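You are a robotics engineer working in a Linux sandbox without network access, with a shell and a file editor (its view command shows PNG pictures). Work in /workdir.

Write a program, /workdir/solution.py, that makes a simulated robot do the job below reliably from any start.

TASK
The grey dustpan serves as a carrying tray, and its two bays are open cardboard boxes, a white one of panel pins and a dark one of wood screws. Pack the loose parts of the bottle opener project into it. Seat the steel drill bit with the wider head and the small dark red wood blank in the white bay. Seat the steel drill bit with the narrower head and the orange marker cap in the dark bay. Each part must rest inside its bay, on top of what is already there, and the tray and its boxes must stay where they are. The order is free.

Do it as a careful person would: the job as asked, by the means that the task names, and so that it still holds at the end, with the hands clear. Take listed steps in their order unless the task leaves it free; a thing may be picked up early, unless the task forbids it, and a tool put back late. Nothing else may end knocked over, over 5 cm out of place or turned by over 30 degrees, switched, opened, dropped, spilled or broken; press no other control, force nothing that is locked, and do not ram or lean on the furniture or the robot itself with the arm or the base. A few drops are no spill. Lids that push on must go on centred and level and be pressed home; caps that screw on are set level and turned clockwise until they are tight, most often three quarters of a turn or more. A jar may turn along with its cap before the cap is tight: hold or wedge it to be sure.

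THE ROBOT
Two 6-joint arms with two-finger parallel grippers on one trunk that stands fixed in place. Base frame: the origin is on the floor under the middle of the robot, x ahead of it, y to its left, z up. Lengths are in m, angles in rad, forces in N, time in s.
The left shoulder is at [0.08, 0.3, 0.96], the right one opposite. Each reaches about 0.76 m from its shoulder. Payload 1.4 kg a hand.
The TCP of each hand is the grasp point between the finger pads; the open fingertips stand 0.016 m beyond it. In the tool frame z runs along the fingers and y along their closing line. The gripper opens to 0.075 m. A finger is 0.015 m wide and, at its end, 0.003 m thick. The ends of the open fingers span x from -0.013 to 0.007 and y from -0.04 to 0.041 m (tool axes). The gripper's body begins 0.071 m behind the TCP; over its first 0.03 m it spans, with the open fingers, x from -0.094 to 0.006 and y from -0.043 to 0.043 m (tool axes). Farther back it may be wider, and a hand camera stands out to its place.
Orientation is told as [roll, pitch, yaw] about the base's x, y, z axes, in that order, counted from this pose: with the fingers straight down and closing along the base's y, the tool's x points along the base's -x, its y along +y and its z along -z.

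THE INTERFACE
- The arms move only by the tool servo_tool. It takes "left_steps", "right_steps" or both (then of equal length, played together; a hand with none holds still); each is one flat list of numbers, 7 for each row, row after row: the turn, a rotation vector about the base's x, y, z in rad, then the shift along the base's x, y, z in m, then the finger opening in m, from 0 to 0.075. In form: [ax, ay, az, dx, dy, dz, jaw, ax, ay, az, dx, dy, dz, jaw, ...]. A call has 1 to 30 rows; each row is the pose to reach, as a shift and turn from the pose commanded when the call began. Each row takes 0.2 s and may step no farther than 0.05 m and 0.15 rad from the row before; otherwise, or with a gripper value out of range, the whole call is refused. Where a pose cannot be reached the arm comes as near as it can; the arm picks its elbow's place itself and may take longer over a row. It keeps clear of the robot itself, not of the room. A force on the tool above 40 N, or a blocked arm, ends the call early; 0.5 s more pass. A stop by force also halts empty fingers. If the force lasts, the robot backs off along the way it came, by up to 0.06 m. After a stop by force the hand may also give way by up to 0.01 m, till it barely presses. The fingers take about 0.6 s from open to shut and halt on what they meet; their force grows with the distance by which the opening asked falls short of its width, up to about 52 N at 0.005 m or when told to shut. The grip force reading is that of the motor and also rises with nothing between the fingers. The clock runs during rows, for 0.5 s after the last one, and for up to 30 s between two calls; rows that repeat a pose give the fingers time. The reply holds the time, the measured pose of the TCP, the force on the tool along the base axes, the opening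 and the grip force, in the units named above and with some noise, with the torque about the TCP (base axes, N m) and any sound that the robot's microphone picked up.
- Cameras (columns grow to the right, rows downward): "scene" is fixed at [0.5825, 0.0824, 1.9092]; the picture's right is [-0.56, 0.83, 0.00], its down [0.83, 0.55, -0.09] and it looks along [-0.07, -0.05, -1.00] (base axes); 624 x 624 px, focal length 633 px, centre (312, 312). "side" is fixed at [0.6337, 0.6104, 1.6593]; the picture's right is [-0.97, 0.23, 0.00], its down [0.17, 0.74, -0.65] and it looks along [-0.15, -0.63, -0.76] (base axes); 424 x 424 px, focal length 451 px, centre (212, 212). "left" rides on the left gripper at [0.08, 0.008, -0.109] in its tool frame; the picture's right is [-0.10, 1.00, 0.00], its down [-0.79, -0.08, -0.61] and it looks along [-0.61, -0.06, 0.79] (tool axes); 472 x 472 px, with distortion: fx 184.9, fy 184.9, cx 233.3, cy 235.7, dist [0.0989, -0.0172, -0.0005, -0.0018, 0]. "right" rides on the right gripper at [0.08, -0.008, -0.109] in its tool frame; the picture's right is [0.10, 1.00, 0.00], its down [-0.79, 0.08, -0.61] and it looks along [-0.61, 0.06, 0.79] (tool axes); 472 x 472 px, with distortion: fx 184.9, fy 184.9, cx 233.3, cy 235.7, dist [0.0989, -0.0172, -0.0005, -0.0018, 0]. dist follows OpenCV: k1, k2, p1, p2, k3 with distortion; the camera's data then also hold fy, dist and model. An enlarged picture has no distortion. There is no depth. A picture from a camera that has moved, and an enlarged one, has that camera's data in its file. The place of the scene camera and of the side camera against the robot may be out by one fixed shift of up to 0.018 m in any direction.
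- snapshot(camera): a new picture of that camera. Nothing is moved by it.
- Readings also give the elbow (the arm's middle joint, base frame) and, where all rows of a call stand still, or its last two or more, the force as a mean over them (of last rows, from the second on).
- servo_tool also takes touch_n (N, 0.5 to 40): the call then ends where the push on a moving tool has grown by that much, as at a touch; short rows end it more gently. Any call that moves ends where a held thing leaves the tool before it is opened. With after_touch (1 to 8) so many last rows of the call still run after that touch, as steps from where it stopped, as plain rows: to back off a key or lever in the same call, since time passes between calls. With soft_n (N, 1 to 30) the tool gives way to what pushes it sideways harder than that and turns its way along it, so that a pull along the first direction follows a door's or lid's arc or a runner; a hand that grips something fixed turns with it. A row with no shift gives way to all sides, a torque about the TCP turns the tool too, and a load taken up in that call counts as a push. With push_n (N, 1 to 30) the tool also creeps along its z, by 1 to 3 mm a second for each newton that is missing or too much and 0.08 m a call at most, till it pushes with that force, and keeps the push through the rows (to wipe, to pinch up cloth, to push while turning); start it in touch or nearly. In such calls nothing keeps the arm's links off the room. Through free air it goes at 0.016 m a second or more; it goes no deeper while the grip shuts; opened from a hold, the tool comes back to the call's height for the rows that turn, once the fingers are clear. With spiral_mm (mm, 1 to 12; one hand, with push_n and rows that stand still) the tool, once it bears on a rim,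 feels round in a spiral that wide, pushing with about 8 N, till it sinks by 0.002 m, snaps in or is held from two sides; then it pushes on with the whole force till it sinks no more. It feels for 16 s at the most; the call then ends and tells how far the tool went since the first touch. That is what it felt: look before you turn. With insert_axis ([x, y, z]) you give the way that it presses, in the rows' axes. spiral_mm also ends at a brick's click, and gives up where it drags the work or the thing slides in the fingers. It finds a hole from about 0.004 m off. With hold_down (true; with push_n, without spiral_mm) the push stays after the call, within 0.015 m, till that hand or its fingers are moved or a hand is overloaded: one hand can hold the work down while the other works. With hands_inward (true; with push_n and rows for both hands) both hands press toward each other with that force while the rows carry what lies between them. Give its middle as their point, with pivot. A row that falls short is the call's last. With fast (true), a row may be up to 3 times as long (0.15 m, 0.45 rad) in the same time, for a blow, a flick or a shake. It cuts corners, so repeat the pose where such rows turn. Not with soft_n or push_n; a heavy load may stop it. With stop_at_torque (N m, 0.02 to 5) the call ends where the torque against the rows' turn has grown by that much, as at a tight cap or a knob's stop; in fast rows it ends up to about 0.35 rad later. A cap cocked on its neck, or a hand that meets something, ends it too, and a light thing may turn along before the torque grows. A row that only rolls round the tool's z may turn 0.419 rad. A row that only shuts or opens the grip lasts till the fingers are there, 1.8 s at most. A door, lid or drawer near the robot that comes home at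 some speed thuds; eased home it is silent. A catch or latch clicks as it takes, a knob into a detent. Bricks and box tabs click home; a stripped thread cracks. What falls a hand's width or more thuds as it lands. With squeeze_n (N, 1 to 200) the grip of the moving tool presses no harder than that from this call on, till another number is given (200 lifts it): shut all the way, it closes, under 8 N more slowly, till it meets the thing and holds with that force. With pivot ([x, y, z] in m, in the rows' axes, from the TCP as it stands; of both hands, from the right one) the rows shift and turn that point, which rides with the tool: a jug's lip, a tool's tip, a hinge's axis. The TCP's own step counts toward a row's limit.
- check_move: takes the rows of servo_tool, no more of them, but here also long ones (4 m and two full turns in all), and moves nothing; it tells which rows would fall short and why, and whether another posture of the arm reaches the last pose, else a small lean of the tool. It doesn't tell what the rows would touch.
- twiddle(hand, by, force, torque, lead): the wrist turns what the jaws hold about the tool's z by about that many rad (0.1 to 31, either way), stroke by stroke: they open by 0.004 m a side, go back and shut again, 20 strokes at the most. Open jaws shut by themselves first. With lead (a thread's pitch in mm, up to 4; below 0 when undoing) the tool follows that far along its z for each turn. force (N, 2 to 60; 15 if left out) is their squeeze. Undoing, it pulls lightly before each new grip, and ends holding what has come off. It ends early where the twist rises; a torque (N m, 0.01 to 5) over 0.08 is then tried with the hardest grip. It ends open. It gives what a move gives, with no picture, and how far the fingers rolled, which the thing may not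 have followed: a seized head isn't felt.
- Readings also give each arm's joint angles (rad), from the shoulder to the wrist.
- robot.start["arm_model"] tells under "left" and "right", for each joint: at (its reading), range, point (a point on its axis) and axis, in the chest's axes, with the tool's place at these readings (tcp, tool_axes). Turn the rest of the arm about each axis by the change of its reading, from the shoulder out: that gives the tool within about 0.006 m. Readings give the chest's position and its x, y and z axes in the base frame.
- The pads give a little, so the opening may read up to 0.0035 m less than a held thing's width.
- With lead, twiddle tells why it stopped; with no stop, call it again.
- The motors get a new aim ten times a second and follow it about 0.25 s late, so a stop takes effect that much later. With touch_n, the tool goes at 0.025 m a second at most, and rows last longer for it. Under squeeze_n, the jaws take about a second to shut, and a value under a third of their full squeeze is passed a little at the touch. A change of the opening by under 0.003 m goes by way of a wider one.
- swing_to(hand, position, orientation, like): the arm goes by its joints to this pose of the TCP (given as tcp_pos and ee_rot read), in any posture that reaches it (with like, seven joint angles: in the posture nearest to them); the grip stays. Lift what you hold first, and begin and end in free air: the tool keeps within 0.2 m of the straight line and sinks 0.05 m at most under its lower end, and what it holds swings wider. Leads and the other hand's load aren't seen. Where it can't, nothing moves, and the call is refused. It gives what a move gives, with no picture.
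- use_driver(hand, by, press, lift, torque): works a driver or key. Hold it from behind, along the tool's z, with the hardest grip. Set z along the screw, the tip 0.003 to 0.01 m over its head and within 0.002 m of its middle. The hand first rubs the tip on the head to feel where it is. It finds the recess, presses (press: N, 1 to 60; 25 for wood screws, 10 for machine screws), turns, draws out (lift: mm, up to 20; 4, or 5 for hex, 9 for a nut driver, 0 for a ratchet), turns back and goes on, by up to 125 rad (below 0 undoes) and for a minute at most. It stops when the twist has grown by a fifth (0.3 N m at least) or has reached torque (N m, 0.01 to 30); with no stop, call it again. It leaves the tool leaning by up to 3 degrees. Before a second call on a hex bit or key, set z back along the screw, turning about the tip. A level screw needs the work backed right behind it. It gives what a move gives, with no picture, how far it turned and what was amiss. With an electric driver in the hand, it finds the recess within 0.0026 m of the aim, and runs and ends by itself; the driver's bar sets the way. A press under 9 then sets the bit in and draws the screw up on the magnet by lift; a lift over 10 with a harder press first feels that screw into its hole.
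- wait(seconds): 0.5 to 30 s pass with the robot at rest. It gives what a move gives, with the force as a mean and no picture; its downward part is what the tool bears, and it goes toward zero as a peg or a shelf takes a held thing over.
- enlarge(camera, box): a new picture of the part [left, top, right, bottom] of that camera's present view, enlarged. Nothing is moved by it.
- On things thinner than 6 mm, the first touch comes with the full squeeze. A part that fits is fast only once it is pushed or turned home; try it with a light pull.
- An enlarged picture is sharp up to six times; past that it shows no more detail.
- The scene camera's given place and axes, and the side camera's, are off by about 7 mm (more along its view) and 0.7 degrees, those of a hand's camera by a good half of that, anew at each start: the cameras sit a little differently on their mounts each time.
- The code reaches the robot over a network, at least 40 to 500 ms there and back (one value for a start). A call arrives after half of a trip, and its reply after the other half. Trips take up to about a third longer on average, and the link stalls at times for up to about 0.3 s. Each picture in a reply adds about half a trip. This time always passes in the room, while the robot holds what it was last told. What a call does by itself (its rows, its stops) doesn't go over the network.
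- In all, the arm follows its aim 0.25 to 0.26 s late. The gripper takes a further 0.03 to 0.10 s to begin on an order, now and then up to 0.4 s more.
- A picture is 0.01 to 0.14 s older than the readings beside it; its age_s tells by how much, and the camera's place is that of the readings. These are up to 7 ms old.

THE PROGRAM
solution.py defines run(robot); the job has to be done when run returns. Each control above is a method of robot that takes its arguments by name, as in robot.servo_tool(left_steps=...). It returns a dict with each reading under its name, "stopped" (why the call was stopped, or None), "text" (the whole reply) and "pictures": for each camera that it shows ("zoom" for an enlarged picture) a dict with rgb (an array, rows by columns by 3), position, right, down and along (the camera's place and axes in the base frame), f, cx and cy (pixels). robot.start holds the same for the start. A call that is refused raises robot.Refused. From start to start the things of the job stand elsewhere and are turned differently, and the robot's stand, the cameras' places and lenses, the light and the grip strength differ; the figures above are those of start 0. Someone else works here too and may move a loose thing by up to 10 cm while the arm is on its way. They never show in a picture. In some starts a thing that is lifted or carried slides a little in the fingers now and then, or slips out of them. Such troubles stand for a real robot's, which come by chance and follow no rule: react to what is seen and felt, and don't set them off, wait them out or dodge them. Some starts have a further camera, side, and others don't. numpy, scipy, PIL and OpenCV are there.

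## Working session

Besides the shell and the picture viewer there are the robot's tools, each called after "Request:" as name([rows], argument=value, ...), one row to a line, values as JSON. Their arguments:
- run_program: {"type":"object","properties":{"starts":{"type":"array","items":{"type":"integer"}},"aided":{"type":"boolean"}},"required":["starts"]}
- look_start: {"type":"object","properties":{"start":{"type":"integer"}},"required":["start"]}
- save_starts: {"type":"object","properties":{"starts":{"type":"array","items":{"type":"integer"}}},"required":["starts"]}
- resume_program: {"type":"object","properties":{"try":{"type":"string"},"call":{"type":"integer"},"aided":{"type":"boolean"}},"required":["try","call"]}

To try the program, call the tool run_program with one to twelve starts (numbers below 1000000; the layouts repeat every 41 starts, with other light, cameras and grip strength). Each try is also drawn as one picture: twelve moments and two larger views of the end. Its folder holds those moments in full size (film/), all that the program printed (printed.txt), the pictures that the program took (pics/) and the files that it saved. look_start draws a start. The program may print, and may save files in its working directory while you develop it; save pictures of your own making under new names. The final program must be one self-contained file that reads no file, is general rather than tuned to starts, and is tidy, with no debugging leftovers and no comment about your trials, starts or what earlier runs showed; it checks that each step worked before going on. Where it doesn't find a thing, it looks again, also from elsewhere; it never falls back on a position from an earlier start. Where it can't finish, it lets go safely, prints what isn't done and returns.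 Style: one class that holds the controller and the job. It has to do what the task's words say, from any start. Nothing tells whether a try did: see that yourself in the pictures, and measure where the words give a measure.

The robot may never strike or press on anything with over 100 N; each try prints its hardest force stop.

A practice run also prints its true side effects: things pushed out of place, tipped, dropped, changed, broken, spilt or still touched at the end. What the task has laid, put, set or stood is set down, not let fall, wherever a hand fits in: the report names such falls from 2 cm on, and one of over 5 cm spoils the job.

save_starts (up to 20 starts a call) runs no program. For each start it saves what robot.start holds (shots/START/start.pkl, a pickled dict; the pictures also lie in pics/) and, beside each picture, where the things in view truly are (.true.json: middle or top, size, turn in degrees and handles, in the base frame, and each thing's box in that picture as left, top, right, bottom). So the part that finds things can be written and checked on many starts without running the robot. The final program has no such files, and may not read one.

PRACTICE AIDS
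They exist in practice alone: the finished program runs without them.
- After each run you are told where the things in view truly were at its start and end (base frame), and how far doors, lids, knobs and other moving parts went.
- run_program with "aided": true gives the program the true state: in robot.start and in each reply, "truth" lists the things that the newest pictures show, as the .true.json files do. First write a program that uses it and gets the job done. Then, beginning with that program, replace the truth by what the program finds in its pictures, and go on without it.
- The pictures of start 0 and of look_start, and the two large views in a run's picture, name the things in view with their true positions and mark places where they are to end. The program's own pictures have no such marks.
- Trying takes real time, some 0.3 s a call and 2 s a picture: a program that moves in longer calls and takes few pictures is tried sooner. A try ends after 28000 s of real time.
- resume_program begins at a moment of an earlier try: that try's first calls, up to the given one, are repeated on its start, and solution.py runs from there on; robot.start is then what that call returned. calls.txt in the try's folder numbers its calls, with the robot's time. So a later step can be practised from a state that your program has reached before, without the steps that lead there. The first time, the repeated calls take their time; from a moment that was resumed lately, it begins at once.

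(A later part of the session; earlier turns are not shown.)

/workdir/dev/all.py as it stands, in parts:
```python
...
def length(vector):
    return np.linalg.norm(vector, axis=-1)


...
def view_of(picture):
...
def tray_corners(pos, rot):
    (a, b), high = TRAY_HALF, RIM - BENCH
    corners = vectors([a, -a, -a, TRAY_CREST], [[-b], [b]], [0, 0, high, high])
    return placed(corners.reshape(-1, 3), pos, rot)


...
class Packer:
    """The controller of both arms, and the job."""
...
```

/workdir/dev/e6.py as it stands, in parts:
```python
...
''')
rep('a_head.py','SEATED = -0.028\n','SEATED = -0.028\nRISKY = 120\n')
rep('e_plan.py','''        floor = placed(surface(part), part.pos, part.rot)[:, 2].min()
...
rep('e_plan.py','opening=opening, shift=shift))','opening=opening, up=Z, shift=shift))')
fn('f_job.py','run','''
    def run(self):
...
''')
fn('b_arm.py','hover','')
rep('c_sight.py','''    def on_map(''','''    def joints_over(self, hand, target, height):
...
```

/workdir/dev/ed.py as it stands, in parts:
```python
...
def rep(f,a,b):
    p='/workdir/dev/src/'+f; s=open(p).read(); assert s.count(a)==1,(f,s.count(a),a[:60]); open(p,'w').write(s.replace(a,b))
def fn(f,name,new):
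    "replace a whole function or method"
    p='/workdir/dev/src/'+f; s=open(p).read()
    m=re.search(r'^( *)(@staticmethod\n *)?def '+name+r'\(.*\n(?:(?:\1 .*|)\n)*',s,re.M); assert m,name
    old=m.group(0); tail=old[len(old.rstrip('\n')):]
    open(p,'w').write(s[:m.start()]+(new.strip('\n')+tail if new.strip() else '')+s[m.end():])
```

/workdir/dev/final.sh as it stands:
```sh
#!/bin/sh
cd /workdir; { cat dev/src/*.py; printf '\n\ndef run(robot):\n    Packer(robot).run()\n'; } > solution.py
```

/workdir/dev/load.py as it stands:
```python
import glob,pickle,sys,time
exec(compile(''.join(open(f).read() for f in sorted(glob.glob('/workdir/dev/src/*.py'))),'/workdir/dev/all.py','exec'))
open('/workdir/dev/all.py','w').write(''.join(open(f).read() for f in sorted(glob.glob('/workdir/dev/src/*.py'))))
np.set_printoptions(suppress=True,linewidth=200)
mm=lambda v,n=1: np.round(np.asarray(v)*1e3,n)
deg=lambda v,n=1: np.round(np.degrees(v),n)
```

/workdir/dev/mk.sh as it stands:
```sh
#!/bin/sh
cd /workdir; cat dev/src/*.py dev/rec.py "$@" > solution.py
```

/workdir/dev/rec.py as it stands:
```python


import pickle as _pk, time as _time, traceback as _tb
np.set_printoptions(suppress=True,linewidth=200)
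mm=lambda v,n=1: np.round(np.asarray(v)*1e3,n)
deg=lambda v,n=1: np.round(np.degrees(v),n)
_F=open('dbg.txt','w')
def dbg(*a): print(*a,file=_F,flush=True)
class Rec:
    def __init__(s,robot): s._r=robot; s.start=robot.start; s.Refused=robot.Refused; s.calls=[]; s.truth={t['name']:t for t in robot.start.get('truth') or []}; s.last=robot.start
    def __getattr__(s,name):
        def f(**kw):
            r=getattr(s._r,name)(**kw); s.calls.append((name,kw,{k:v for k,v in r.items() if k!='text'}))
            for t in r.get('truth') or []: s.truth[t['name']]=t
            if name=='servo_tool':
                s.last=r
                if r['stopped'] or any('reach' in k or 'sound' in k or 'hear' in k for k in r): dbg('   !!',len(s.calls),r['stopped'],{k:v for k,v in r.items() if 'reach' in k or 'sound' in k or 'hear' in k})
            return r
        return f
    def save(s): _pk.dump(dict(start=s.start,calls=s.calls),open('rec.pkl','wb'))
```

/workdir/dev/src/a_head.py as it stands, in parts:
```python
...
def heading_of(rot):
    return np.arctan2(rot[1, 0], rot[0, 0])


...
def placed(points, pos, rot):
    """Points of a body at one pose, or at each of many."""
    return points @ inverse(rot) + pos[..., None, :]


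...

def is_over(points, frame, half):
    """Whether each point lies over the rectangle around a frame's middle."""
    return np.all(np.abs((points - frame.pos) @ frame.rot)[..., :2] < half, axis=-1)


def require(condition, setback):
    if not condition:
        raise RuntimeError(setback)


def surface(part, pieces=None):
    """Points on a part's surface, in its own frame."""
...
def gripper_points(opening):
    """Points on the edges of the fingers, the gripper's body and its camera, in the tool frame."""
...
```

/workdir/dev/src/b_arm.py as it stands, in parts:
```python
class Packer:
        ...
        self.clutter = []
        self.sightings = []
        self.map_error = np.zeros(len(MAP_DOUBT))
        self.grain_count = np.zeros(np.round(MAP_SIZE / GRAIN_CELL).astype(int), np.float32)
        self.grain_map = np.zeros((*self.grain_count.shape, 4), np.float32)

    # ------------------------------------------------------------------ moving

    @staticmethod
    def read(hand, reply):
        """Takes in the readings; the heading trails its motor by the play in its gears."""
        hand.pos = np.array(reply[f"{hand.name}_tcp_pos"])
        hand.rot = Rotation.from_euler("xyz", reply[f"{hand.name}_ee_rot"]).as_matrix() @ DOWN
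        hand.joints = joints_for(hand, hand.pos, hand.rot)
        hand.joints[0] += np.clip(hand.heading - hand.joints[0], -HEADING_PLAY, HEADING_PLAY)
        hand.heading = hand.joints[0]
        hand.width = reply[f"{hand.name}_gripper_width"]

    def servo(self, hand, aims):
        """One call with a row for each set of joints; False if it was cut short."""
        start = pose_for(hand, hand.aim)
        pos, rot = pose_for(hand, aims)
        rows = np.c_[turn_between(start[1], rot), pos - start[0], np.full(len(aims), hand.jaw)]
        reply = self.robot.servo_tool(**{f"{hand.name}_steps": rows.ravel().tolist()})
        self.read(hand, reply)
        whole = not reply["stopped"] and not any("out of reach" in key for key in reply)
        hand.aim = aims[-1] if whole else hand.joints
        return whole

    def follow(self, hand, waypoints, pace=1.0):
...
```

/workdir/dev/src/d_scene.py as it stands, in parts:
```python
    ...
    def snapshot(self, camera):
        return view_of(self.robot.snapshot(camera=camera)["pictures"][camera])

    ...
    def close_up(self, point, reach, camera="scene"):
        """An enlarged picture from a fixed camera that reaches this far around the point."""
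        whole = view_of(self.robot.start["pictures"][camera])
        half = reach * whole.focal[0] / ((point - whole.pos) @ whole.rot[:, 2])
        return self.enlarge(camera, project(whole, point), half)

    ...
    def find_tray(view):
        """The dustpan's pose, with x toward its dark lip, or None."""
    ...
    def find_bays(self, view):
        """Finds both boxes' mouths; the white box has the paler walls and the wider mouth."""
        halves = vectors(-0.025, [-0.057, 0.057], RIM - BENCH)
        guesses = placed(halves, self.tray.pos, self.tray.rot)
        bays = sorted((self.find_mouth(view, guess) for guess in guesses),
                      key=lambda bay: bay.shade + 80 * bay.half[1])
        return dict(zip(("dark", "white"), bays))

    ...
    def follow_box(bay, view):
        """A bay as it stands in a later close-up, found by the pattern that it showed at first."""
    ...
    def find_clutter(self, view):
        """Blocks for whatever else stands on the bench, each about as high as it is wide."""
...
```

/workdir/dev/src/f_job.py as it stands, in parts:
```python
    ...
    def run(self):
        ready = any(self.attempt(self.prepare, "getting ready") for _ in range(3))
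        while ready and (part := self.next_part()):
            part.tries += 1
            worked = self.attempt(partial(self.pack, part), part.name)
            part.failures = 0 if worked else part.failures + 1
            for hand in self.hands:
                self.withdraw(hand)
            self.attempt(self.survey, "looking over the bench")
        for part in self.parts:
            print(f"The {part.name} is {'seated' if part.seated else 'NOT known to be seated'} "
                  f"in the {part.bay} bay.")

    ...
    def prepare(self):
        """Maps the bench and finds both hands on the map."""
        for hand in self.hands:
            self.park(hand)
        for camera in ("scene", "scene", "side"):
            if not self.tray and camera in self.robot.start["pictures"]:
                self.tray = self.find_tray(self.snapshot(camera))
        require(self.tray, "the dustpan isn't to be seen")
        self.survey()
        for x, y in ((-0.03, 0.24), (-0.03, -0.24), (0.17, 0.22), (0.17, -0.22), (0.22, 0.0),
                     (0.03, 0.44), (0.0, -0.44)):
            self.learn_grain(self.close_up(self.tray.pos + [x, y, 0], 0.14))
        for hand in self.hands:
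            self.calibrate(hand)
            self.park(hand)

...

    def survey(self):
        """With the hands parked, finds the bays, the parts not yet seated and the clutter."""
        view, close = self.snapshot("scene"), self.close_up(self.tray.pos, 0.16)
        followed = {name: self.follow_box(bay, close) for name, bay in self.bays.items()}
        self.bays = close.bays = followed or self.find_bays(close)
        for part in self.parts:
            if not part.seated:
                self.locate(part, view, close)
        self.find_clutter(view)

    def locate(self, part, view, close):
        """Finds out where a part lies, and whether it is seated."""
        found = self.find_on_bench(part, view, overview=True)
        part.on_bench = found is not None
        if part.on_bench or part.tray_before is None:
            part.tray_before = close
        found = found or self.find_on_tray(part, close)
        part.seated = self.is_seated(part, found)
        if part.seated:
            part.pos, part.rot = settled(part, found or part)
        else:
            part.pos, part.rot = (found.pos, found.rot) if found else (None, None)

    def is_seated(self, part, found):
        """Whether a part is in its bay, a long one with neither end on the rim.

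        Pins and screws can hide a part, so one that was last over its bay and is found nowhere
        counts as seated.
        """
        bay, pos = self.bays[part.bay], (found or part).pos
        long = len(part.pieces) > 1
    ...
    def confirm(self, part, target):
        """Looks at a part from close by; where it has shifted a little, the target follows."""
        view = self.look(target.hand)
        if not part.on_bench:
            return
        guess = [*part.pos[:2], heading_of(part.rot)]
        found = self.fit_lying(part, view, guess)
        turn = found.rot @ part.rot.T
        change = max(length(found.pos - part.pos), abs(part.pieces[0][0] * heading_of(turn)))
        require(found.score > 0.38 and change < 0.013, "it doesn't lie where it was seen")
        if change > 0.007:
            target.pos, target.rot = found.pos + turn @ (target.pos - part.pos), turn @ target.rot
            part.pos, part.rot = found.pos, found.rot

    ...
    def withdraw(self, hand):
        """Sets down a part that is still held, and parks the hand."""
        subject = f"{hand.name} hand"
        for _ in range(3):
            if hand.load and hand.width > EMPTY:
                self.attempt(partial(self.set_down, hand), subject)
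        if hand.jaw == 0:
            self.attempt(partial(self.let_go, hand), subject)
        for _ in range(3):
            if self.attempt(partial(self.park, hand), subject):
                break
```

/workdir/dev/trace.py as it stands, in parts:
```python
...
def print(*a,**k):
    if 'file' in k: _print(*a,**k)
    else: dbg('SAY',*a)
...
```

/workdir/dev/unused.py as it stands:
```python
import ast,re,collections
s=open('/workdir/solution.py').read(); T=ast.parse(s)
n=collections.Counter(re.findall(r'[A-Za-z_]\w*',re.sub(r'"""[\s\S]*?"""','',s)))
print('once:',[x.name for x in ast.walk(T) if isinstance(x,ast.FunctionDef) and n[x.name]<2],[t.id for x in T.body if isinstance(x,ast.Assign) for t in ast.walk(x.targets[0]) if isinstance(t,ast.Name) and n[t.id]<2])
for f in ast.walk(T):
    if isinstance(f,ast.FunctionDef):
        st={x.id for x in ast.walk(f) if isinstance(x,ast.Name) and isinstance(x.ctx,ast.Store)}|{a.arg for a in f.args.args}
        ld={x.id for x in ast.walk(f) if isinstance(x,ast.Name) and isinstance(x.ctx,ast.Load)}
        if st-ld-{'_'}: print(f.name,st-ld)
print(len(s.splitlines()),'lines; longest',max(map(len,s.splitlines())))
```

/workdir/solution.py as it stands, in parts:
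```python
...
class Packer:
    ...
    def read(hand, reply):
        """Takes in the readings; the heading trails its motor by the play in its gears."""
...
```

```bash
cd /workdir; grep -v "  fit \|  sight\|  held" runs/032_start211/dbg.txt | awk '/PLAN narr/{f=1} f' | cut -c1-150 | head -70
```

```text
#236 PLAN narr [13 -118 908]t94 r w10 2 6 tilt [32] [5 -11 -14] [178 -29 41]
#237   jaw 75.0 75.1 moved [-2.6 0.8 -0.5]
#241   steer 1 [1.4] lead [0 0 5] 
#243   jaw 26.0 26.2 moved [0.0 0.0 -0.5]
#247   steer 4 [1.4] lead [1 -1 10] 
#248   jaw 0.0 8.2 moved [0.8 -0.6 -0.5]
#266   steer 14 [1.3] lead [6 -2 9] [-10 -187 908]t94
#267   jaw 15.2 15.3 moved [-0.3 0.4 -0.1]
#268 LETGO [-10 -187 908]t94 [-12 -186 908]t94
#270 PLAN narr [-12 -186 908]t94 r w10 2 6 tilt [33] [5 -12 -16] [176 -29 45]
#271   jaw 75.0 74.8 moved [-0.3 -0.2 0.0]
SAY Setback (narrow drill bit): it doesn't lie where it was seen
#278 FOUND narr True [-13 -190 908] t93 [-12 -186 908]t94
#279 PLAN narr [-12 -186 908]t94 r w10 1 6 tilt [28] [-5 -2 -13] [19 -26 -34]
#280   jaw 75.0 74.8 moved [-0.2 0.0 -0.2]
#284   steer 1 [3.6] lead [1 -1 8] 
#286   jaw 26.0 26.2 moved [-0.5 0.3 -1.0]
#291   steer 5 [1.4] lead [-1 0 11] 
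#292   jaw 0.0 8.2 moved [1.0 -0.9 0.0]
#295   replan 6 [-5 -2 -15] [19 -26 -34]
#301   steer 2 [2.7] lead [-2 -2 -2] [2 8 994]t116
#303 FAULT prop
#313 LEAD [5 16 20]
#314 BLOCKED 11 [9.7] lead [2 5 7] [-5 21 949]t118
#315   jaw 15.2 15.3 moved [-2.0 -2.7 -3.8]
#316 LETGO [-5 21 949]t118 [-4 24 942]t134
#322 FOUND narr False [-4 23 943] t132 [-4 24 942]t134
#323 PLAN narr [-4 24 942]t134 r w20 80 5 tilt [72] [-6 -1 -19] [-7 -31 16]
#323 TURN None
#324   jaw 75.0 75.1 moved [-1.1 0.2 -0.2]
#326 NO SIGHT r
#331   steer 4 [1.4] lead [2 -2 4] 
#332 NO SIGHT r
#333   jaw 36.0 36.0 moved [-1.2 -0.1 -1.5]
#341   steer 8 [2.1] lead [-1 5 14] 
#342   jaw 0.0 18.4 moved [-0.7 -0.2 -0.1]
#345 SLID 0.32 26.7 [12] [-10 20 970]t133
#345   replan 7 [-4 2 -13] [-19 -29 34]
#347 NO SIGHT r 0.50 [-3.3 -0.6 -5.9] [0.3 -0.4 0.9]
#349 LEAD [10 -17 -8]
#350 BLOCKED 1 [21.5] lead [1 -6 -6] [3 40 972]t176
#351 NO SIGHT r
#352 SLID 0.35 7.1 [1] [3 40 972]t176
#352 REPLAN 12 [-4 2 -8] [-19 -28 34]
#353 LEAD [8 -21 -11]
#354 BLOCKED 1 [24.1] lead [2 -6 -7] [2 40 969]t177
#355 NO SIGHT r
#357 LEAD [10 -26 -8]
#358 BLOCKED 2 [61.1] lead [4 -8 -4] [4 42 967]t174
#360 LEAD [8 -18 -11]
#361 BLOCKED 1 [19.1] lead [3 -7 -7] [2 42 969]t175
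#362 NO SIGHT r
#363 SLID 0.45 4.0 [-2] [2 42 969]t175
#363   replan 11 [-3 2 -9] [-20 -29 33]
#365 LEAD [8 -22 -9]
#366 BLOCKED 2 [13.7] lead [3 -8 -7] [0 41 966]t174
#367 NO SIGHT r
#368 SLID 0.37 4.2 [2] [0 41 966]t174
#368   replan 12 [-4 2 -7] [-19 -28 33]
#370 LEAD [10 -26 -8]
#371 BLOCKED 2 [14.3] lead [3 -8 -3] [0 43 973]t171
#372 NO SIGHT r
#373 SLID 0.35 4.3 [-2] [0 43 973]t171
SAY Setback (narrow drill bit): it doesn't go into its bay
#375 NO SIGHT r
#378 LEAD [4 -18 -10]
#379 BLOCKED 4 [39.9] lead [1 -6 -3] [2 40 956]t156
#380   jaw 25.4 25.2 moved [0.1 0.8 0.8]
#381 LETGO [2 40 956]t156 [2 23 942]t134
#389 FOUND narr False [54 -75 908] t93 [2 23 942]t134
```

View /workdir/runs/032_start211/film.png

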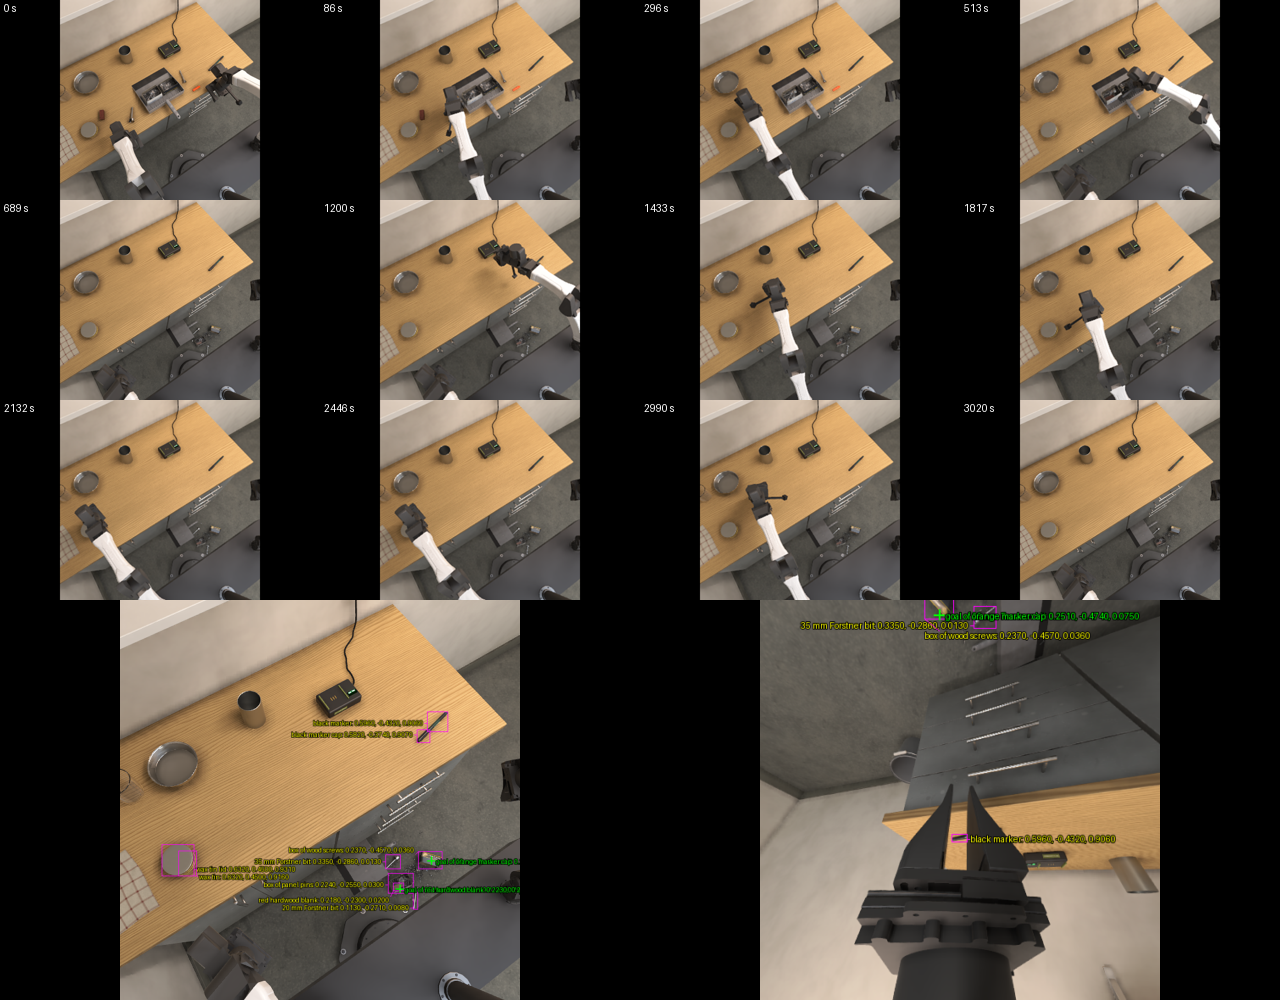

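```bash
cd /workdir; python - <<'E'
import pickle,numpy as np
D=pickle.load(open('runs/032_start211/rec.pkl','rb')); last=None
for i,(n,k,r) in enumerate(D['calls'][:520],1):
    t=r.get('truth')
    if not t: continue
    t=t if isinstance(t,list) else sum(t.values(),[]) if isinstance(next(iter(t.values())),list) else list(t.values())
    for x in t:
        if 'wood screws' in str(x.get('name')) and 'centre' in x:
            c=np.array(x['centre'])
            if last is None or np.abs(c-last).max()>.006: print(i,n,np.round(c,3)); last=c
E
for s in 209 344 347; do echo == $s; awk '/FAULT prop/{f=1} f' runs/032_start$s/dbg.txt | awk '/SEATED narr/{print;exit} 1' | grep -v "  fit \|  sight\|  jaw\|  steer\|NO SIGHT\|LEAD" | cut -c1-120; done; echo; grep -v "  fit \|  sight\|  held\|  jaw\|  steer\|NO SIGHT\|LEAD" runs/032_start211/dbg.txt | awk '/^#389/{f=1} f' | head -14 | cut -c1-120
```

```text
1 servo_tool [ 0.62  -0.063  0.93 ]
346 servo_tool [ 0.644 -0.155  0.93 ]
349 servo_tool [ 0.628 -0.089  0.93 ]
404 servo_tool [ 0.626 -0.096  0.93 ]
406 servo_tool [ 0.618 -0.106  0.93 ]
407 servo_tool [ 0.459 -0.323  0.927]
411 servo_tool [ 0.428 -0.326  0.891]
413 servo_tool [ 0.447 -0.338  0.917]
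414 servo_tool [ 0.296 -0.38   0.925]
418 servo_tool [ 0.274 -0.407  0.075]
419 servo_tool [ 0.238 -0.458  0.037]
== 209
#289 FAULT prop
#302 BLOCKED 13 [9.9] lead [4 -3 5] [-1 9 949]t117
#304 LETGO [-1 9 949]t117 [8 6 915]t94
#309 SEATED narr [-3 12 915] [8 6 915]t94
== 344
#330 FAULT prop
#343 BLOCKED 13 [11.2] lead [3 -2 7] [0 8 949]t117
#345 LETGO [0 8 949]t117 [-11 10 939]t130
#350 SEATED narr [-3 14 915] [9 3 915]t94
== 347
#315 FAULT prop
#324 BLOCKED 9 [10.1] lead [1 5 7] [-1 17 951]t119
#326 LETGO [-1 17 951]t119 [-1 21 941]t133
#331 FOUND narr False [-2 18 943] t132 [-1 21 941]t133
#332 PLAN narr [-1 21 941]t133 r w20 59 5 tilt [65] [-7 1 -18] [-10 -32 6]
#332 TURN None
#348   held 0.69 0.0 [0] [-3 20 971]t133
#348   replan 5 [-8 4 -18] [-14 -31 9]
#351   held 0.63 0.0 [0] [27 -180 994]t125
#357   held 0.65 0.0 [0] [1 11 994]t125
#369 LETGO [-3 -6 934]t120 [-2 -5 915]t94
#374 SEATED narr [-4 -7 915] [-2 -5 915]t94

#389 FOUND narr False [54 -75 908] t93 [2 23 942]t134
#390 PLAN narr [2 23 942]t134 r w10 30 5 tilt [45] [5 -6 -16] [167 -28 58]
#390 TURN 9[-25 -20 72][-127 -127 0]
   !! 407 None {'heard': 'thud, thud'}
#410 BLOCKED 2 [50.3] lead [-7 -4 -13] [-26 7 925]t102
#412 LETGO [-26 7 925]t102 [-33 4 878]t87
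   !! 414 None {'heard': 'thud, thud'}
#417 LOST narr [-180 111 8]t94
#417 LOST mark [26 194 8]t90
   !! 418 stopped in row 3 (right hand): the held thing left the tool; the commanded pose is now the measured one {'hear
SAY Setback (narrow drill bit): the move was cut short
#424 LOST narr [-124 186 8]t94
#424 LOST mark [136 245 7]t90
SAY Setback (narrow drill bit): it isn't to be seen
```

```bash
cd /workdir/dev; cat > t72.py <<'E'
from load import *
import os
for d in sorted(glob.glob('/workdir/runs/03[01]_*'))+['/workdir/runs/032_start211']:
    D=pickle.load(open(d+'/rec.pkl','rb')); C=D['calls']
    W=[c[2]['pictures']['scene'] for c in C if c[0]=='snapshot' and c[1]['camera']=='scene'][:12]
    T=[Packer.find_tray(view_of(w)) for w in W]
    print(os.path.basename(d),[t and float(mm(length(tray_corners(t.pos,t.rot)-tray_corners(T[0].pos,T[0].rot)).max())) for t in T[1:]])
E
python t72.py
```

```text
030_start29 [0.2, 0.1, 0.1, 0.2, 0.2, 0.2]
030_start30 [0.3, 0.3, 0.1, 0.1, 0.1]
030_start31 [0.2, 0.1, 0.8, 0.1, 0.2]
030_start32 [0.2, 0.1, 0.2, 0.1, 0.1]
030_start33 [0.3, 0.3, 1.2, 1.0, 0.8]
030_start34 [0.3, 0.1, 0.3, 0.1, 0.3, 0.1]
030_start35 [0.4, 0.3, 0.3, 0.5, 0.3, 0.5]
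030_start36 [0.4, 0.2, 0.3, 0.2, 0.2]
030_start37 [0.6, 0.3, 0.5, 0.3, 0.4, 0.5]
030_start38 [0.3, 0.3, 0.2, 0.1, 0.3, 0.2, 0.2, 0.2]
030_start39 [0.3, 0.2, 0.5, 0.3, 0.3]
030_start40 [0.2, 0.3, 0.1, 0.1, 0.2]
031_start307 [0.1, 0.1, 0.1, 0.2, 0.1, 0.2, 0.1, 0.3, 0.4, 0.3, 0.3]
031_start308 [0.1, 0.2, 0.2, 0.1, 0.3, 0.1, 0.3]
031_start311 [0.4, 0.3, 0.4, 0.2, 0.5, 0.8, 1.1]
031_start321 [0.1, 0.4, 0.1, 0.1, 0.1, 0.0, 0.1, 0.1, 0.1, 0.2, 0.2]
031_start323 [0.1, 0.2, 0.2, 0.3, 0.3]
031_start325 [0.1, 0.2, 0.3, 0.1, 0.3, 0.2, 0.2, 0.2]
031_start328 [0.0, 0.1, 0.2, 0.2, 0.4]
031_start329 [0.6, 3.4, 3.1, 3.1, 3.3, 3.0]
031_start330 [0.3, 0.2, 0.1, 0.3, 0.4]
031_start331 [0.1, 0.2, 0.0, 0.3, 0.1]
031_start335 [0.2, 0.3, 0.2, 0.2, 0.1, 0.1]
031_start340 [0.3, 0.2, 0.2, 0.2, 0.2, 0.2]
032_start211 [0.2, 0.1, 0.3, 0.1, 0.3, 0.2, 0.2, 0.2, 40.4, None, None]
```

```bash
cd /workdir/dev; python - <<'E'
from ed import *
rep('a_head.py','''def is_over(points''','''def taken_along(thing, old, new):
    """The pose of a thing that has gone along with another, from that one's old pose to its new."""
    turn = new.rot @ old.rot.T
    return new.pos + turn @ (thing.pos - old.pos), turn @ thing.rot


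def is_over(points''')
fn('b_arm.py','bulk','''
    @staticmethod
    def bulk(hand):
        """Points on the gripper and on what it holds, in the tool's frame.

        A part that was taken from the tray may be held by its end and swing down.
        """
        points = [gripper_points(max(hand.jaw, hand.width))]
        if part := hand.load:
            points.append(placed(surface(part), *part.grip))
            if not part.on_bench:
                points.append(-np.outer(length(points[-1]), Z @ hand.rot))
        return np.vstack(points)
''')
rep('f_job.py','''        ready = any(self.attempt(self.prepare, "getting ready") for _ in range(3))
''','''        ready = self.attempt(self.prepare, "getting ready", tries=3)
''')
rep('f_job.py','''            self.attempt(self.survey, "looking over the bench")
''','''            ready = self.attempt(self.survey, "looking over the bench", tries=3)
''')
fn('f_job.py','attempt','''
    def attempt(self, step, subject, tries=1):
        """Takes a step and tells of any setback; False if every try has met one."""
        for _ in range(tries):
            try:
                step()
                return True
            except (RuntimeError, self.robot.Refused) as setback:
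                print(f"Setback ({subject}): {setback}")
        return False
''')
rep('f_job.py','''        for _ in range(3):
            if self.attempt(partial(self.park, hand), subject):
                break
''','''        self.attempt(partial(self.park, hand), subject, tries=3)
''')
rep('f_job.py','''        for camera in ("scene", "scene", "side"):
            if not self.tray and camera in self.robot.start["pictures"]:
                self.tray = self.find_tray(self.snapshot(camera))
        require(self.tray, "the dustpan isn't to be seen")
''','')
fn('f_job.py','survey','''
    def survey(self):
        """With the hands parked, finds the tray, its bays, the loose parts and the clutter."""
        view = self.snapshot("scene")
        self.follow_tray(view)
        close = self.close_up(self.tray.pos, 0.16)
        followed = {name: self.follow_box(bay, close) for name, bay in self.bays.items()}
        self.bays = close.bays = followed or self.find_bays(close)
        for part in self.parts:
            if not part.seated:
                self.locate(part, view, close)
        self.find_clutter(view)

    def follow_tray(self, view):
        """Finds the tray; once it has shifted, earlier pictures of it are of no more use."""
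        tray = self.find_tray(view)
        if not tray and "side" in self.robot.start["pictures"]:
            tray = self.find_tray(self.snapshot("side"))
        require(tray, "the dustpan isn't to be seen")
        self.tray = old = self.tray or tray
        shift = length(tray_corners(tray.pos, tray.rot) - tray_corners(old.pos, old.rot)).max()
        if shift > 0.01:
            print(f"The dustpan has shifted by {shift * 1000:.0f} mm.")
        if shift > 0.002:
            self.tray = tray
            for thing in [*self.bays.values(), *(part for part in self.parts if part.seated)]:
                thing.pos, thing.rot = taken_along(thing, old, tray)
            for part in self.parts:
                part.tray_before = None
''')
rep('f_job.py','''        turn = found.rot @ part.rot.T
        change = max(length(found.pos - part.pos), abs(part.pieces[0][0] * heading_of(turn)))
''','''        turn = heading_of(found.rot @ part.rot.T)
        change = max(length(found.pos - part.pos), abs(part.pieces[0][0] * turn))
''')
rep('f_job.py','''target.pos, target.rot = found.pos + turn @ (target.pos - part.pos), turn @ target.rot''','''target.pos, target.rot = taken_along(target, part, found)''')
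E
grep -n "def run" -A16 src/f_job.py
```

```text
4:    def run(self):
5-        ready = self.attempt(self.prepare, "getting ready", tries=3)
6-        while ready and (part := self.next_part()):
7-            part.tries += 1
8-            worked = self.attempt(partial(self.pack, part), part.name)
9-            part.failures = 0 if worked else part.failures + 1
10-            for hand in self.hands:
11-                self.withdraw(hand)
12-            ready = self.attempt(self.survey, "looking over the bench", tries=3)
13-        for part in self.parts:
14-            print(f"The {part.name} is {'seated' if part.seated else 'NOT known to be seated'} "
15-                  f"in the {part.bay} bay.")
16-
17-    def attempt(self, step, subject, tries=1):
18-        """Takes a step and tells of any setback; False if every try has met one."""
19-        for _ in range(tries):
20-            try:
```

```bash
cd /workdir; cat > dev/fa.py <<'E'
WEAK=1
FAULTS=dict(wide=['prop'],narr=['prop'])
E
dev/mk.sh dev/trace.py dev/faults.py dev/fa.py; python -c "import ast;ast.parse(open('solution.py').read())"
```

```text
(no output)
```

Request:
run_program(starts=[211,207,208,347], aided=true)

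```text
start 211: the program ran to its end; ended at 563 s after 341 calls; force stops 0; side effects: none; picture: runs/033_start211/film.png
truly, at the start (base frame, m): 35 mm Forstner bit middle [0.588, 0.208, 0.912], turned -90.0 degrees; box of panel pins middle [0.62, 0.05, 0.93], turned -90.0 degrees; red hardwood blank middle [0.677, 0.355, 0.91], turned -24.0 degrees; 20 mm Forstner bit middle [0.633, -0.181, 0.908], turned -90.0 degrees; box of wood screws middle [0.62, -0.063, 0.93], turned -90.0 degrees; orange marker cap middle [0.521, -0.206, 0.906], turned 0.0 degrees; black marker cap middle [0.582, -0.374, 0.907], turned -167.0 degrees; black marker middle [0.596, -0.432, 0.906], turned -167.0 degrees; wax tin middle [0.632, 0.45, 0.916], turned -90.0 degrees; wax tin lid middle [0.632, 0.45, 0.931], turned -90.0 degrees; top tool unit drawer middle [0.709, -0.31, 0.779], slid to 0.0 (shut 0.0, open 0.475); dustpan middle [0.582, -0.001, 0.932], turned 0.0 degrees; second tool unit drawer middle [0.709, -0.31, 0.635], slid to 0.0 (shut 0.0, open 0.475); right finish cupboard door middle [0.511, 0.171, 0.511], turned to 0.0 degrees (shut 0.0, open 108.0); cotton rag middle [0.645, 0.658, 0.901], its own corners [[0.532, 0.747, 0.901], [0.554, 0.551, 0.901], [0.751, 0.572, 0.901], [0.729, 0.768, 0.901]], 100% lying open; left finish cupboard door middle [0.511, 0.509, 0.511], turned to 0.0 degrees (shut 0.0, open 108.0)
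truly, at the end (base frame, m): 35 mm Forstner bit middle [0.632, 0.058, 0.919], turned 34.0 degrees; box of panel pins middle [0.623, 0.051, 0.93], turned -88.0 degrees; red hardwood blank middle [0.638, 0.072, 0.93], turned -88.0 degrees; 20 mm Forstner bit middle [0.627, -0.056, 0.914], turned 15.0 degrees; box of wood screws middle [0.619, -0.064, 0.93], turned -90.0 degrees; orange marker cap middle [0.644, -0.055, 0.916], turned -87.0 degrees; black marker cap middle [0.582, -0.374, 0.907], turned -167.0 degrees; black marker middle [0.596, -0.432, 0.906], turned -167.0 degrees; wax tin lid middle [0.632, 0.45, 0.931], turned -90.0 degrees; wax tin middle [0.632, 0.45, 0.916], turned -90.0 degrees
truly, parts that move: top tool unit drawer slides from 0 (shut) to 475 (open) mm: 0 at the start, 0 to 0 on the way, 0 at the end; second tool unit drawer slides from 0 (shut) to 475 (open) mm: 0 at the start, 0 to 0 on the way, 0 at the end; right finish cupboard door turns from 0 (shut) to 108 (open) degrees: 0 at the start, 0 to 0 on the way, 0 at the end; left finish cupboard door turns from 0 (shut) to 108 (open) degrees: 0 at the start, 0 to 0 on the way, 0 at the end

start 207: the program ran to its end; ended at 480 s after 324 calls; force stops 0; side effects: none; picture: runs/033_start207/film.png
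truly, at the start (base frame, m): 35 mm Forstner bit middle [0.538, 0.208, 0.912], turned -90.0 degrees; box of panel pins middle [0.57, 0.05, 0.93], turned -90.0 degrees; red hardwood blank middle [0.507, 0.314, 0.91], turned 59.0 degrees; 20 mm Forstner bit middle [0.583, -0.181, 0.908], turned -90.0 degrees; box of wood screws middle [0.57, -0.063, 0.93], turned -90.0 degrees; orange marker cap middle [0.471, -0.206, 0.906], turned 0.0 degrees; black marker cap middle [0.532, -0.374, 0.907], turned -167.0 degrees; black marker middle [0.546, -0.432, 0.906], turned -167.0 degrees; wax tin middle [0.582, 0.45, 0.916], turned -90.0 degrees; wax tin lid middle [0.582, 0.45, 0.931], turned -90.0 degrees; top tool unit drawer middle [0.659, -0.31, 0.779], slid to 0.0 (shut 0.0, open 0.475); dustpan middle [0.532, -0.001, 0.932], turned 0.0 degrees; right finish cupboard door middle [0.461, 0.171, 0.511], turned to 0.0 degrees (shut 0.0, open 108.0); second tool unit drawer middle [0.659, -0.31, 0.635], slid to 0.0 (shut 0.0, open 0.475)
truly, at the end (base frame, m): 35 mm Forstner bit middle [0.575, 0.065, 0.919], turned 133.0 degrees; box of panel pins middle [0.57, 0.057, 0.93], turned -93.0 degrees; red hardwood blank middle [0.585, 0.064, 0.93], turned -93.0 degrees; 20 mm Forstner bit middle [0.573, -0.062, 0.915], turned 168.0 degrees; box of wood screws middle [0.57, -0.063, 0.93], turned -90.0 degrees; orange marker cap middle [0.596, -0.052, 0.915], turned -2.0 degrees; black marker cap middle [0.532, -0.374, 0.907], turned -167.0 degrees; black marker middle [0.546, -0.432, 0.906], turned -167.0 degrees; wax tin lid middle [0.582, 0.45, 0.931], turned -90.0 degrees; wax tin middle [0.582, 0.45, 0.916], turned -90.0 degrees; cotton rag middle [0.595, 0.658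, 0.901], its own corners [[0.482, 0.747, 0.901], [0.504, 0.551, 0.901], [0.701, 0.572, 0.901], [0.679, 0.768, 0.901]], 100% lying open
truly, parts that move: top tool unit drawer slides from 0 (shut) to 475 (open) mm: 0 at the start, 0 to 0 on the way, 0 at the end; right finish cupboard door turns from 0 (shut) to 108 (open) degrees: 0 at the start, 0 to 0 on the way, 0 at the end; second tool unit drawer slides from 0 (shut) to 475 (open) mm: 0 at the start, 0 to 0 on the way, 0 at the end

start 208: the program ran to its end; ended at 602 s after 337 calls; force stops 0; side effects: none; picture: runs/033_start208/film.png
truly, at the start (base frame, m): 35 mm Forstner bit middle [0.488, 0.258, 0.912], turned -90.0 degrees; box of panel pins middle [0.52, 0.1, 0.93], turned -90.0 degrees; red hardwood blank middle [0.698, 0.268, 0.91], turned 26.0 degrees; 20 mm Forstner bit middle [0.533, -0.131, 0.908], turned -90.0 degrees; box of wood screws middle [0.52, -0.013, 0.93], turned -90.0 degrees; orange marker cap middle [0.421, -0.156, 0.906], turned 0.0 degrees; black marker cap middle [0.482, -0.324, 0.907], turned -167.0 degrees; black marker middle [0.496, -0.382, 0.906], turned -167.0 degrees; wax tin middle [0.532, 0.5, 0.916], turned -90.0 degrees; wax tin lid middle [0.532, 0.5, 0.931], turned -90.0 degrees; top tool unit drawer middle [0.609, -0.26, 0.779], slid to 0.0 (shut 0.0, open 0.475); dustpan middle [0.482, 0.049, 0.932], turned 0.0 degrees; second tool unit drawer middle [0.609, -0.26, 0.635], slid to 0.0 (shut 0.0, open 0.475); right finish cupboard door middle [0.411, 0.221, 0.511], turned to 0.0 degrees (shut 0.0, open 108.0)
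truly, at the end (base frame, m): 35 mm Forstner bit middle [0.52, 0.107, 0.919], turned 147.0 degrees; box of panel pins middle [0.521, 0.101, 0.93], turned -91.0 degrees; red hardwood blank middle [0.518, 0.121, 0.932], turned -75.0 degrees; 20 mm Forstner bit middle [0.545, -0.013, 0.915], turned -177.0 degrees; box of wood screws middle [0.52, -0.014, 0.93], turned -90.0 degrees; orange marker cap middle [0.526, -0.023, 0.913], turned 12.0 degrees; black marker cap middle [0.482, -0.324, 0.907], turned -167.0 degrees; black marker middle [0.496, -0.382, 0.906], turned -167.0 degrees; wax tin lid middle [0.532, 0.5, 0.931], turned -90.0 degrees; wax tin middle [0.532, 0.5, 0.916], turned -90.0 degrees; top tool unit drawer middle [0.609, -0.26, 0.779], slid to 0.0 (shut 0.0, open 0.475); dustpan middle [0.482, 0.049, 0.932], turned 0.0 degrees; cotton rag middle [0.545, 0.708, 0.901], its own corners [[0.432, 0.797, 0.901], [0.454, 0.601, 0.901], [0.651, 0.622, 0.901], [0.629, 0.818, 0.901]], 100% lying open
truly, parts that move: top tool unit drawer slides from 0 (shut) to 475 (open) mm: 0 at the start, 0 to 0 on the way, 0 at the end; second tool unit drawer slides from 0 (shut) to 475 (open) mm: 0 at the start, 0 to 0 on the way, 0 at the end; right finish cupboard door turns from 0 (shut) to 108 (open) degrees: 0 at the start, 0 to 0 on the way, 0 at the end

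start 347: the program ran to its end; ended at 691 s after 451 calls; force stops 0; side effects: none; picture: runs/033_start347/film.png
truly, at the start (base frame, m): 35 mm Forstner bit middle [0.588, 0.158, 0.912], turned -90.0 degrees; box of panel pins middle [0.62, 0.0, 0.93], turned -90.0 degrees; red hardwood blank middle [0.733, 0.13, 0.91], turned -80.0 degrees; 20 mm Forstner bit middle [0.633, -0.231, 0.908], turned -90.0 degrees; box of wood screws middle [0.62, -0.113, 0.93], turned -90.0 degrees; orange marker cap middle [0.521, -0.256, 0.906], turned 0.0 degrees; black marker cap middle [0.582, -0.424, 0.907], turned -167.0 degrees; wax tin middle [0.632, 0.4, 0.916], turned -90.0 degrees; wax tin lid middle [0.632, 0.4, 0.931], turned -90.0 degrees; black marker middle [0.596, -0.482, 0.906], turned -167.0 degrees; top tool unit drawer middle [0.709, -0.36, 0.779], slid to 0.0 (shut 0.0, open 0.475); dustpan middle [0.582, -0.051, 0.932], turned 0.0 degrees; cotton rag middle [0.645, 0.608, 0.901], its own corners [[0.532, 0.697, 0.901], [0.554, 0.501, 0.901], [0.751, 0.522, 0.901], [0.729, 0.718, 0.901]], 100% lying open; second tool unit drawer middle [0.709, -0.36, 0.635], slid to 0.0 (shut 0.0, open 0.475); left finish cupboard door middle [0.511, 0.459, 0.511], turned to 0.0 degrees (shut 0.0, open 108.0); right finish cupboard door middle [0.511, 0.121, 0.511], turned to 0.0 degrees (shut 0.0, open 108.0)
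truly, at the end (base frame, m): 35 mm Forstner bit middle [0.627, 0.009, 0.919], turned -13.0 degrees; box of panel pins middle [0.62, 0.001, 0.93], turned -90.0 degrees; red hardwood blank middle [0.605, 0.02, 0.917], turned -96.0 degrees; 20 mm Forstner bit middle [0.645, -0.117, 0.915], turned 2.0 degrees; box of wood screws middle [0.622, -0.113, 0.93], turned -92.0 degrees; orange marker cap middle [0.599, -0.102, 0.913], turned 176.0 degrees; black marker cap middle [0.582, -0.424, 0.907], turned -167.0 degrees; black marker middle [0.596, -0.482, 0.906], turned -167.0 degrees; wax tin lid middle [0.632, 0.4, 0.931], turned -90.0 degrees; wax tin middle [0.632, 0.4, 0.916], turned -90.0 degrees
truly, parts that move: top tool unit drawer slides from 0 (shut) to 475 (open) mm: 0 at the start, 0 to 0 on the way, 0 at the end; second tool unit drawer slides from 0 (shut) to 475 (open) mm: 0 at the start, 0 to 0 on the way, 0 at the end; left finish cupboard door turns from 0 (shut) to 108 (open) degrees: 0 at the start, 0 to 0 on the way, 0 at the end; right finish cupboard door turns from 0 (shut) to 108 (open) degrees: 0 at the start, 0 to 0 on the way, 0 at the end
```

```bash
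cd /workdir; for s in 211 207 208 347; do echo == $s; grep "FOUND\|SAY Set\|SAY The d\|TURN\|!!\|SLID\|LOST" runs/033_start$s/dbg.txt | cut -c1-70 | tr '\n' ';'; echo; done
```

```text
== 211
#84 FOUND wide False [-5 -26 949] t138 [-1 -22 941]t134;#87 TURN 7[40 3 -21][-79 185 -55];#127 FOUND wide True [-77 173 913] t99 [-72 173 912]t99;#258 FOUND narr False [5 -20 943] t132 [8 -20 941]t133;#259 TURN None;
== 207
#97 FOUND wide False [0 -32 952] t138 [3 -23 941]t133;#100 TURN 6[23 37 75][-44 191 -58];#150 FOUND wide True [-93 145 913] t99 [-90 147 912]t99;
== 208
#61 SLID 0.56 2.1 [0] [37 157 1005]t117;#85 FOUND wide False [-2 -26 949] t138 [6 -23 941]t133;#88 TURN 6[38 -5 0][-77 160 -55];#129 FOUND wide True [-74 154 913] t99 [-75 154 912]t99;#191 SLID 0.69 3.2 [-2] [35 167 987]t1;#253 FOUND narr False [1 -9 939] t126 [4 -6 938]t128;#254 TURN None;
== 347
#41 TURN 10[-16 -6 102][-40 23 0];#78 FOUND wide True [-61 180 913] t99 [-60 185 912]t99;#129 FOUND wide False [4 -27 952] t138 [6 -23 942]t133;#132 TURN 13[39 25 -28][-89 184 -58];#178 FOUND wide True [-76 179 913] t99 [-75 183 912]t99;#242 FOUND wood True [102 128 911] t90 [106 131 910]t0;#263 FOUND wood True [65 143 911] t90 [67 147 910]t0;#340 FOUND narr False [2 -18 942] t132 [3 -21 942]t134;#341 TURN None;SAY Setback (narrow drill bit): the fingers don't get down to it;#358 FOUND narr False [-3 -21 943] t132 [-3 -19 941]t133;#359 TURN None;
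```

```bash
cd /workdir; dev/final.sh; cd dev; python unused.py; cd ..; wc -l solution.py; tail -5 solution.py; grep -n "open(\|pickle\|truth\|dbg" solution.py; md5sum solution.py
```

```text
once: ['__init__'] []
1736 lines; longest 100
1736 solution.py
        self.attempt(partial(self.park, hand), subject, tries=3)


def run(robot):
    Packer(robot).run()
6f0d24b5f60864efa3e021a57c1dd9a1  solution.py
```

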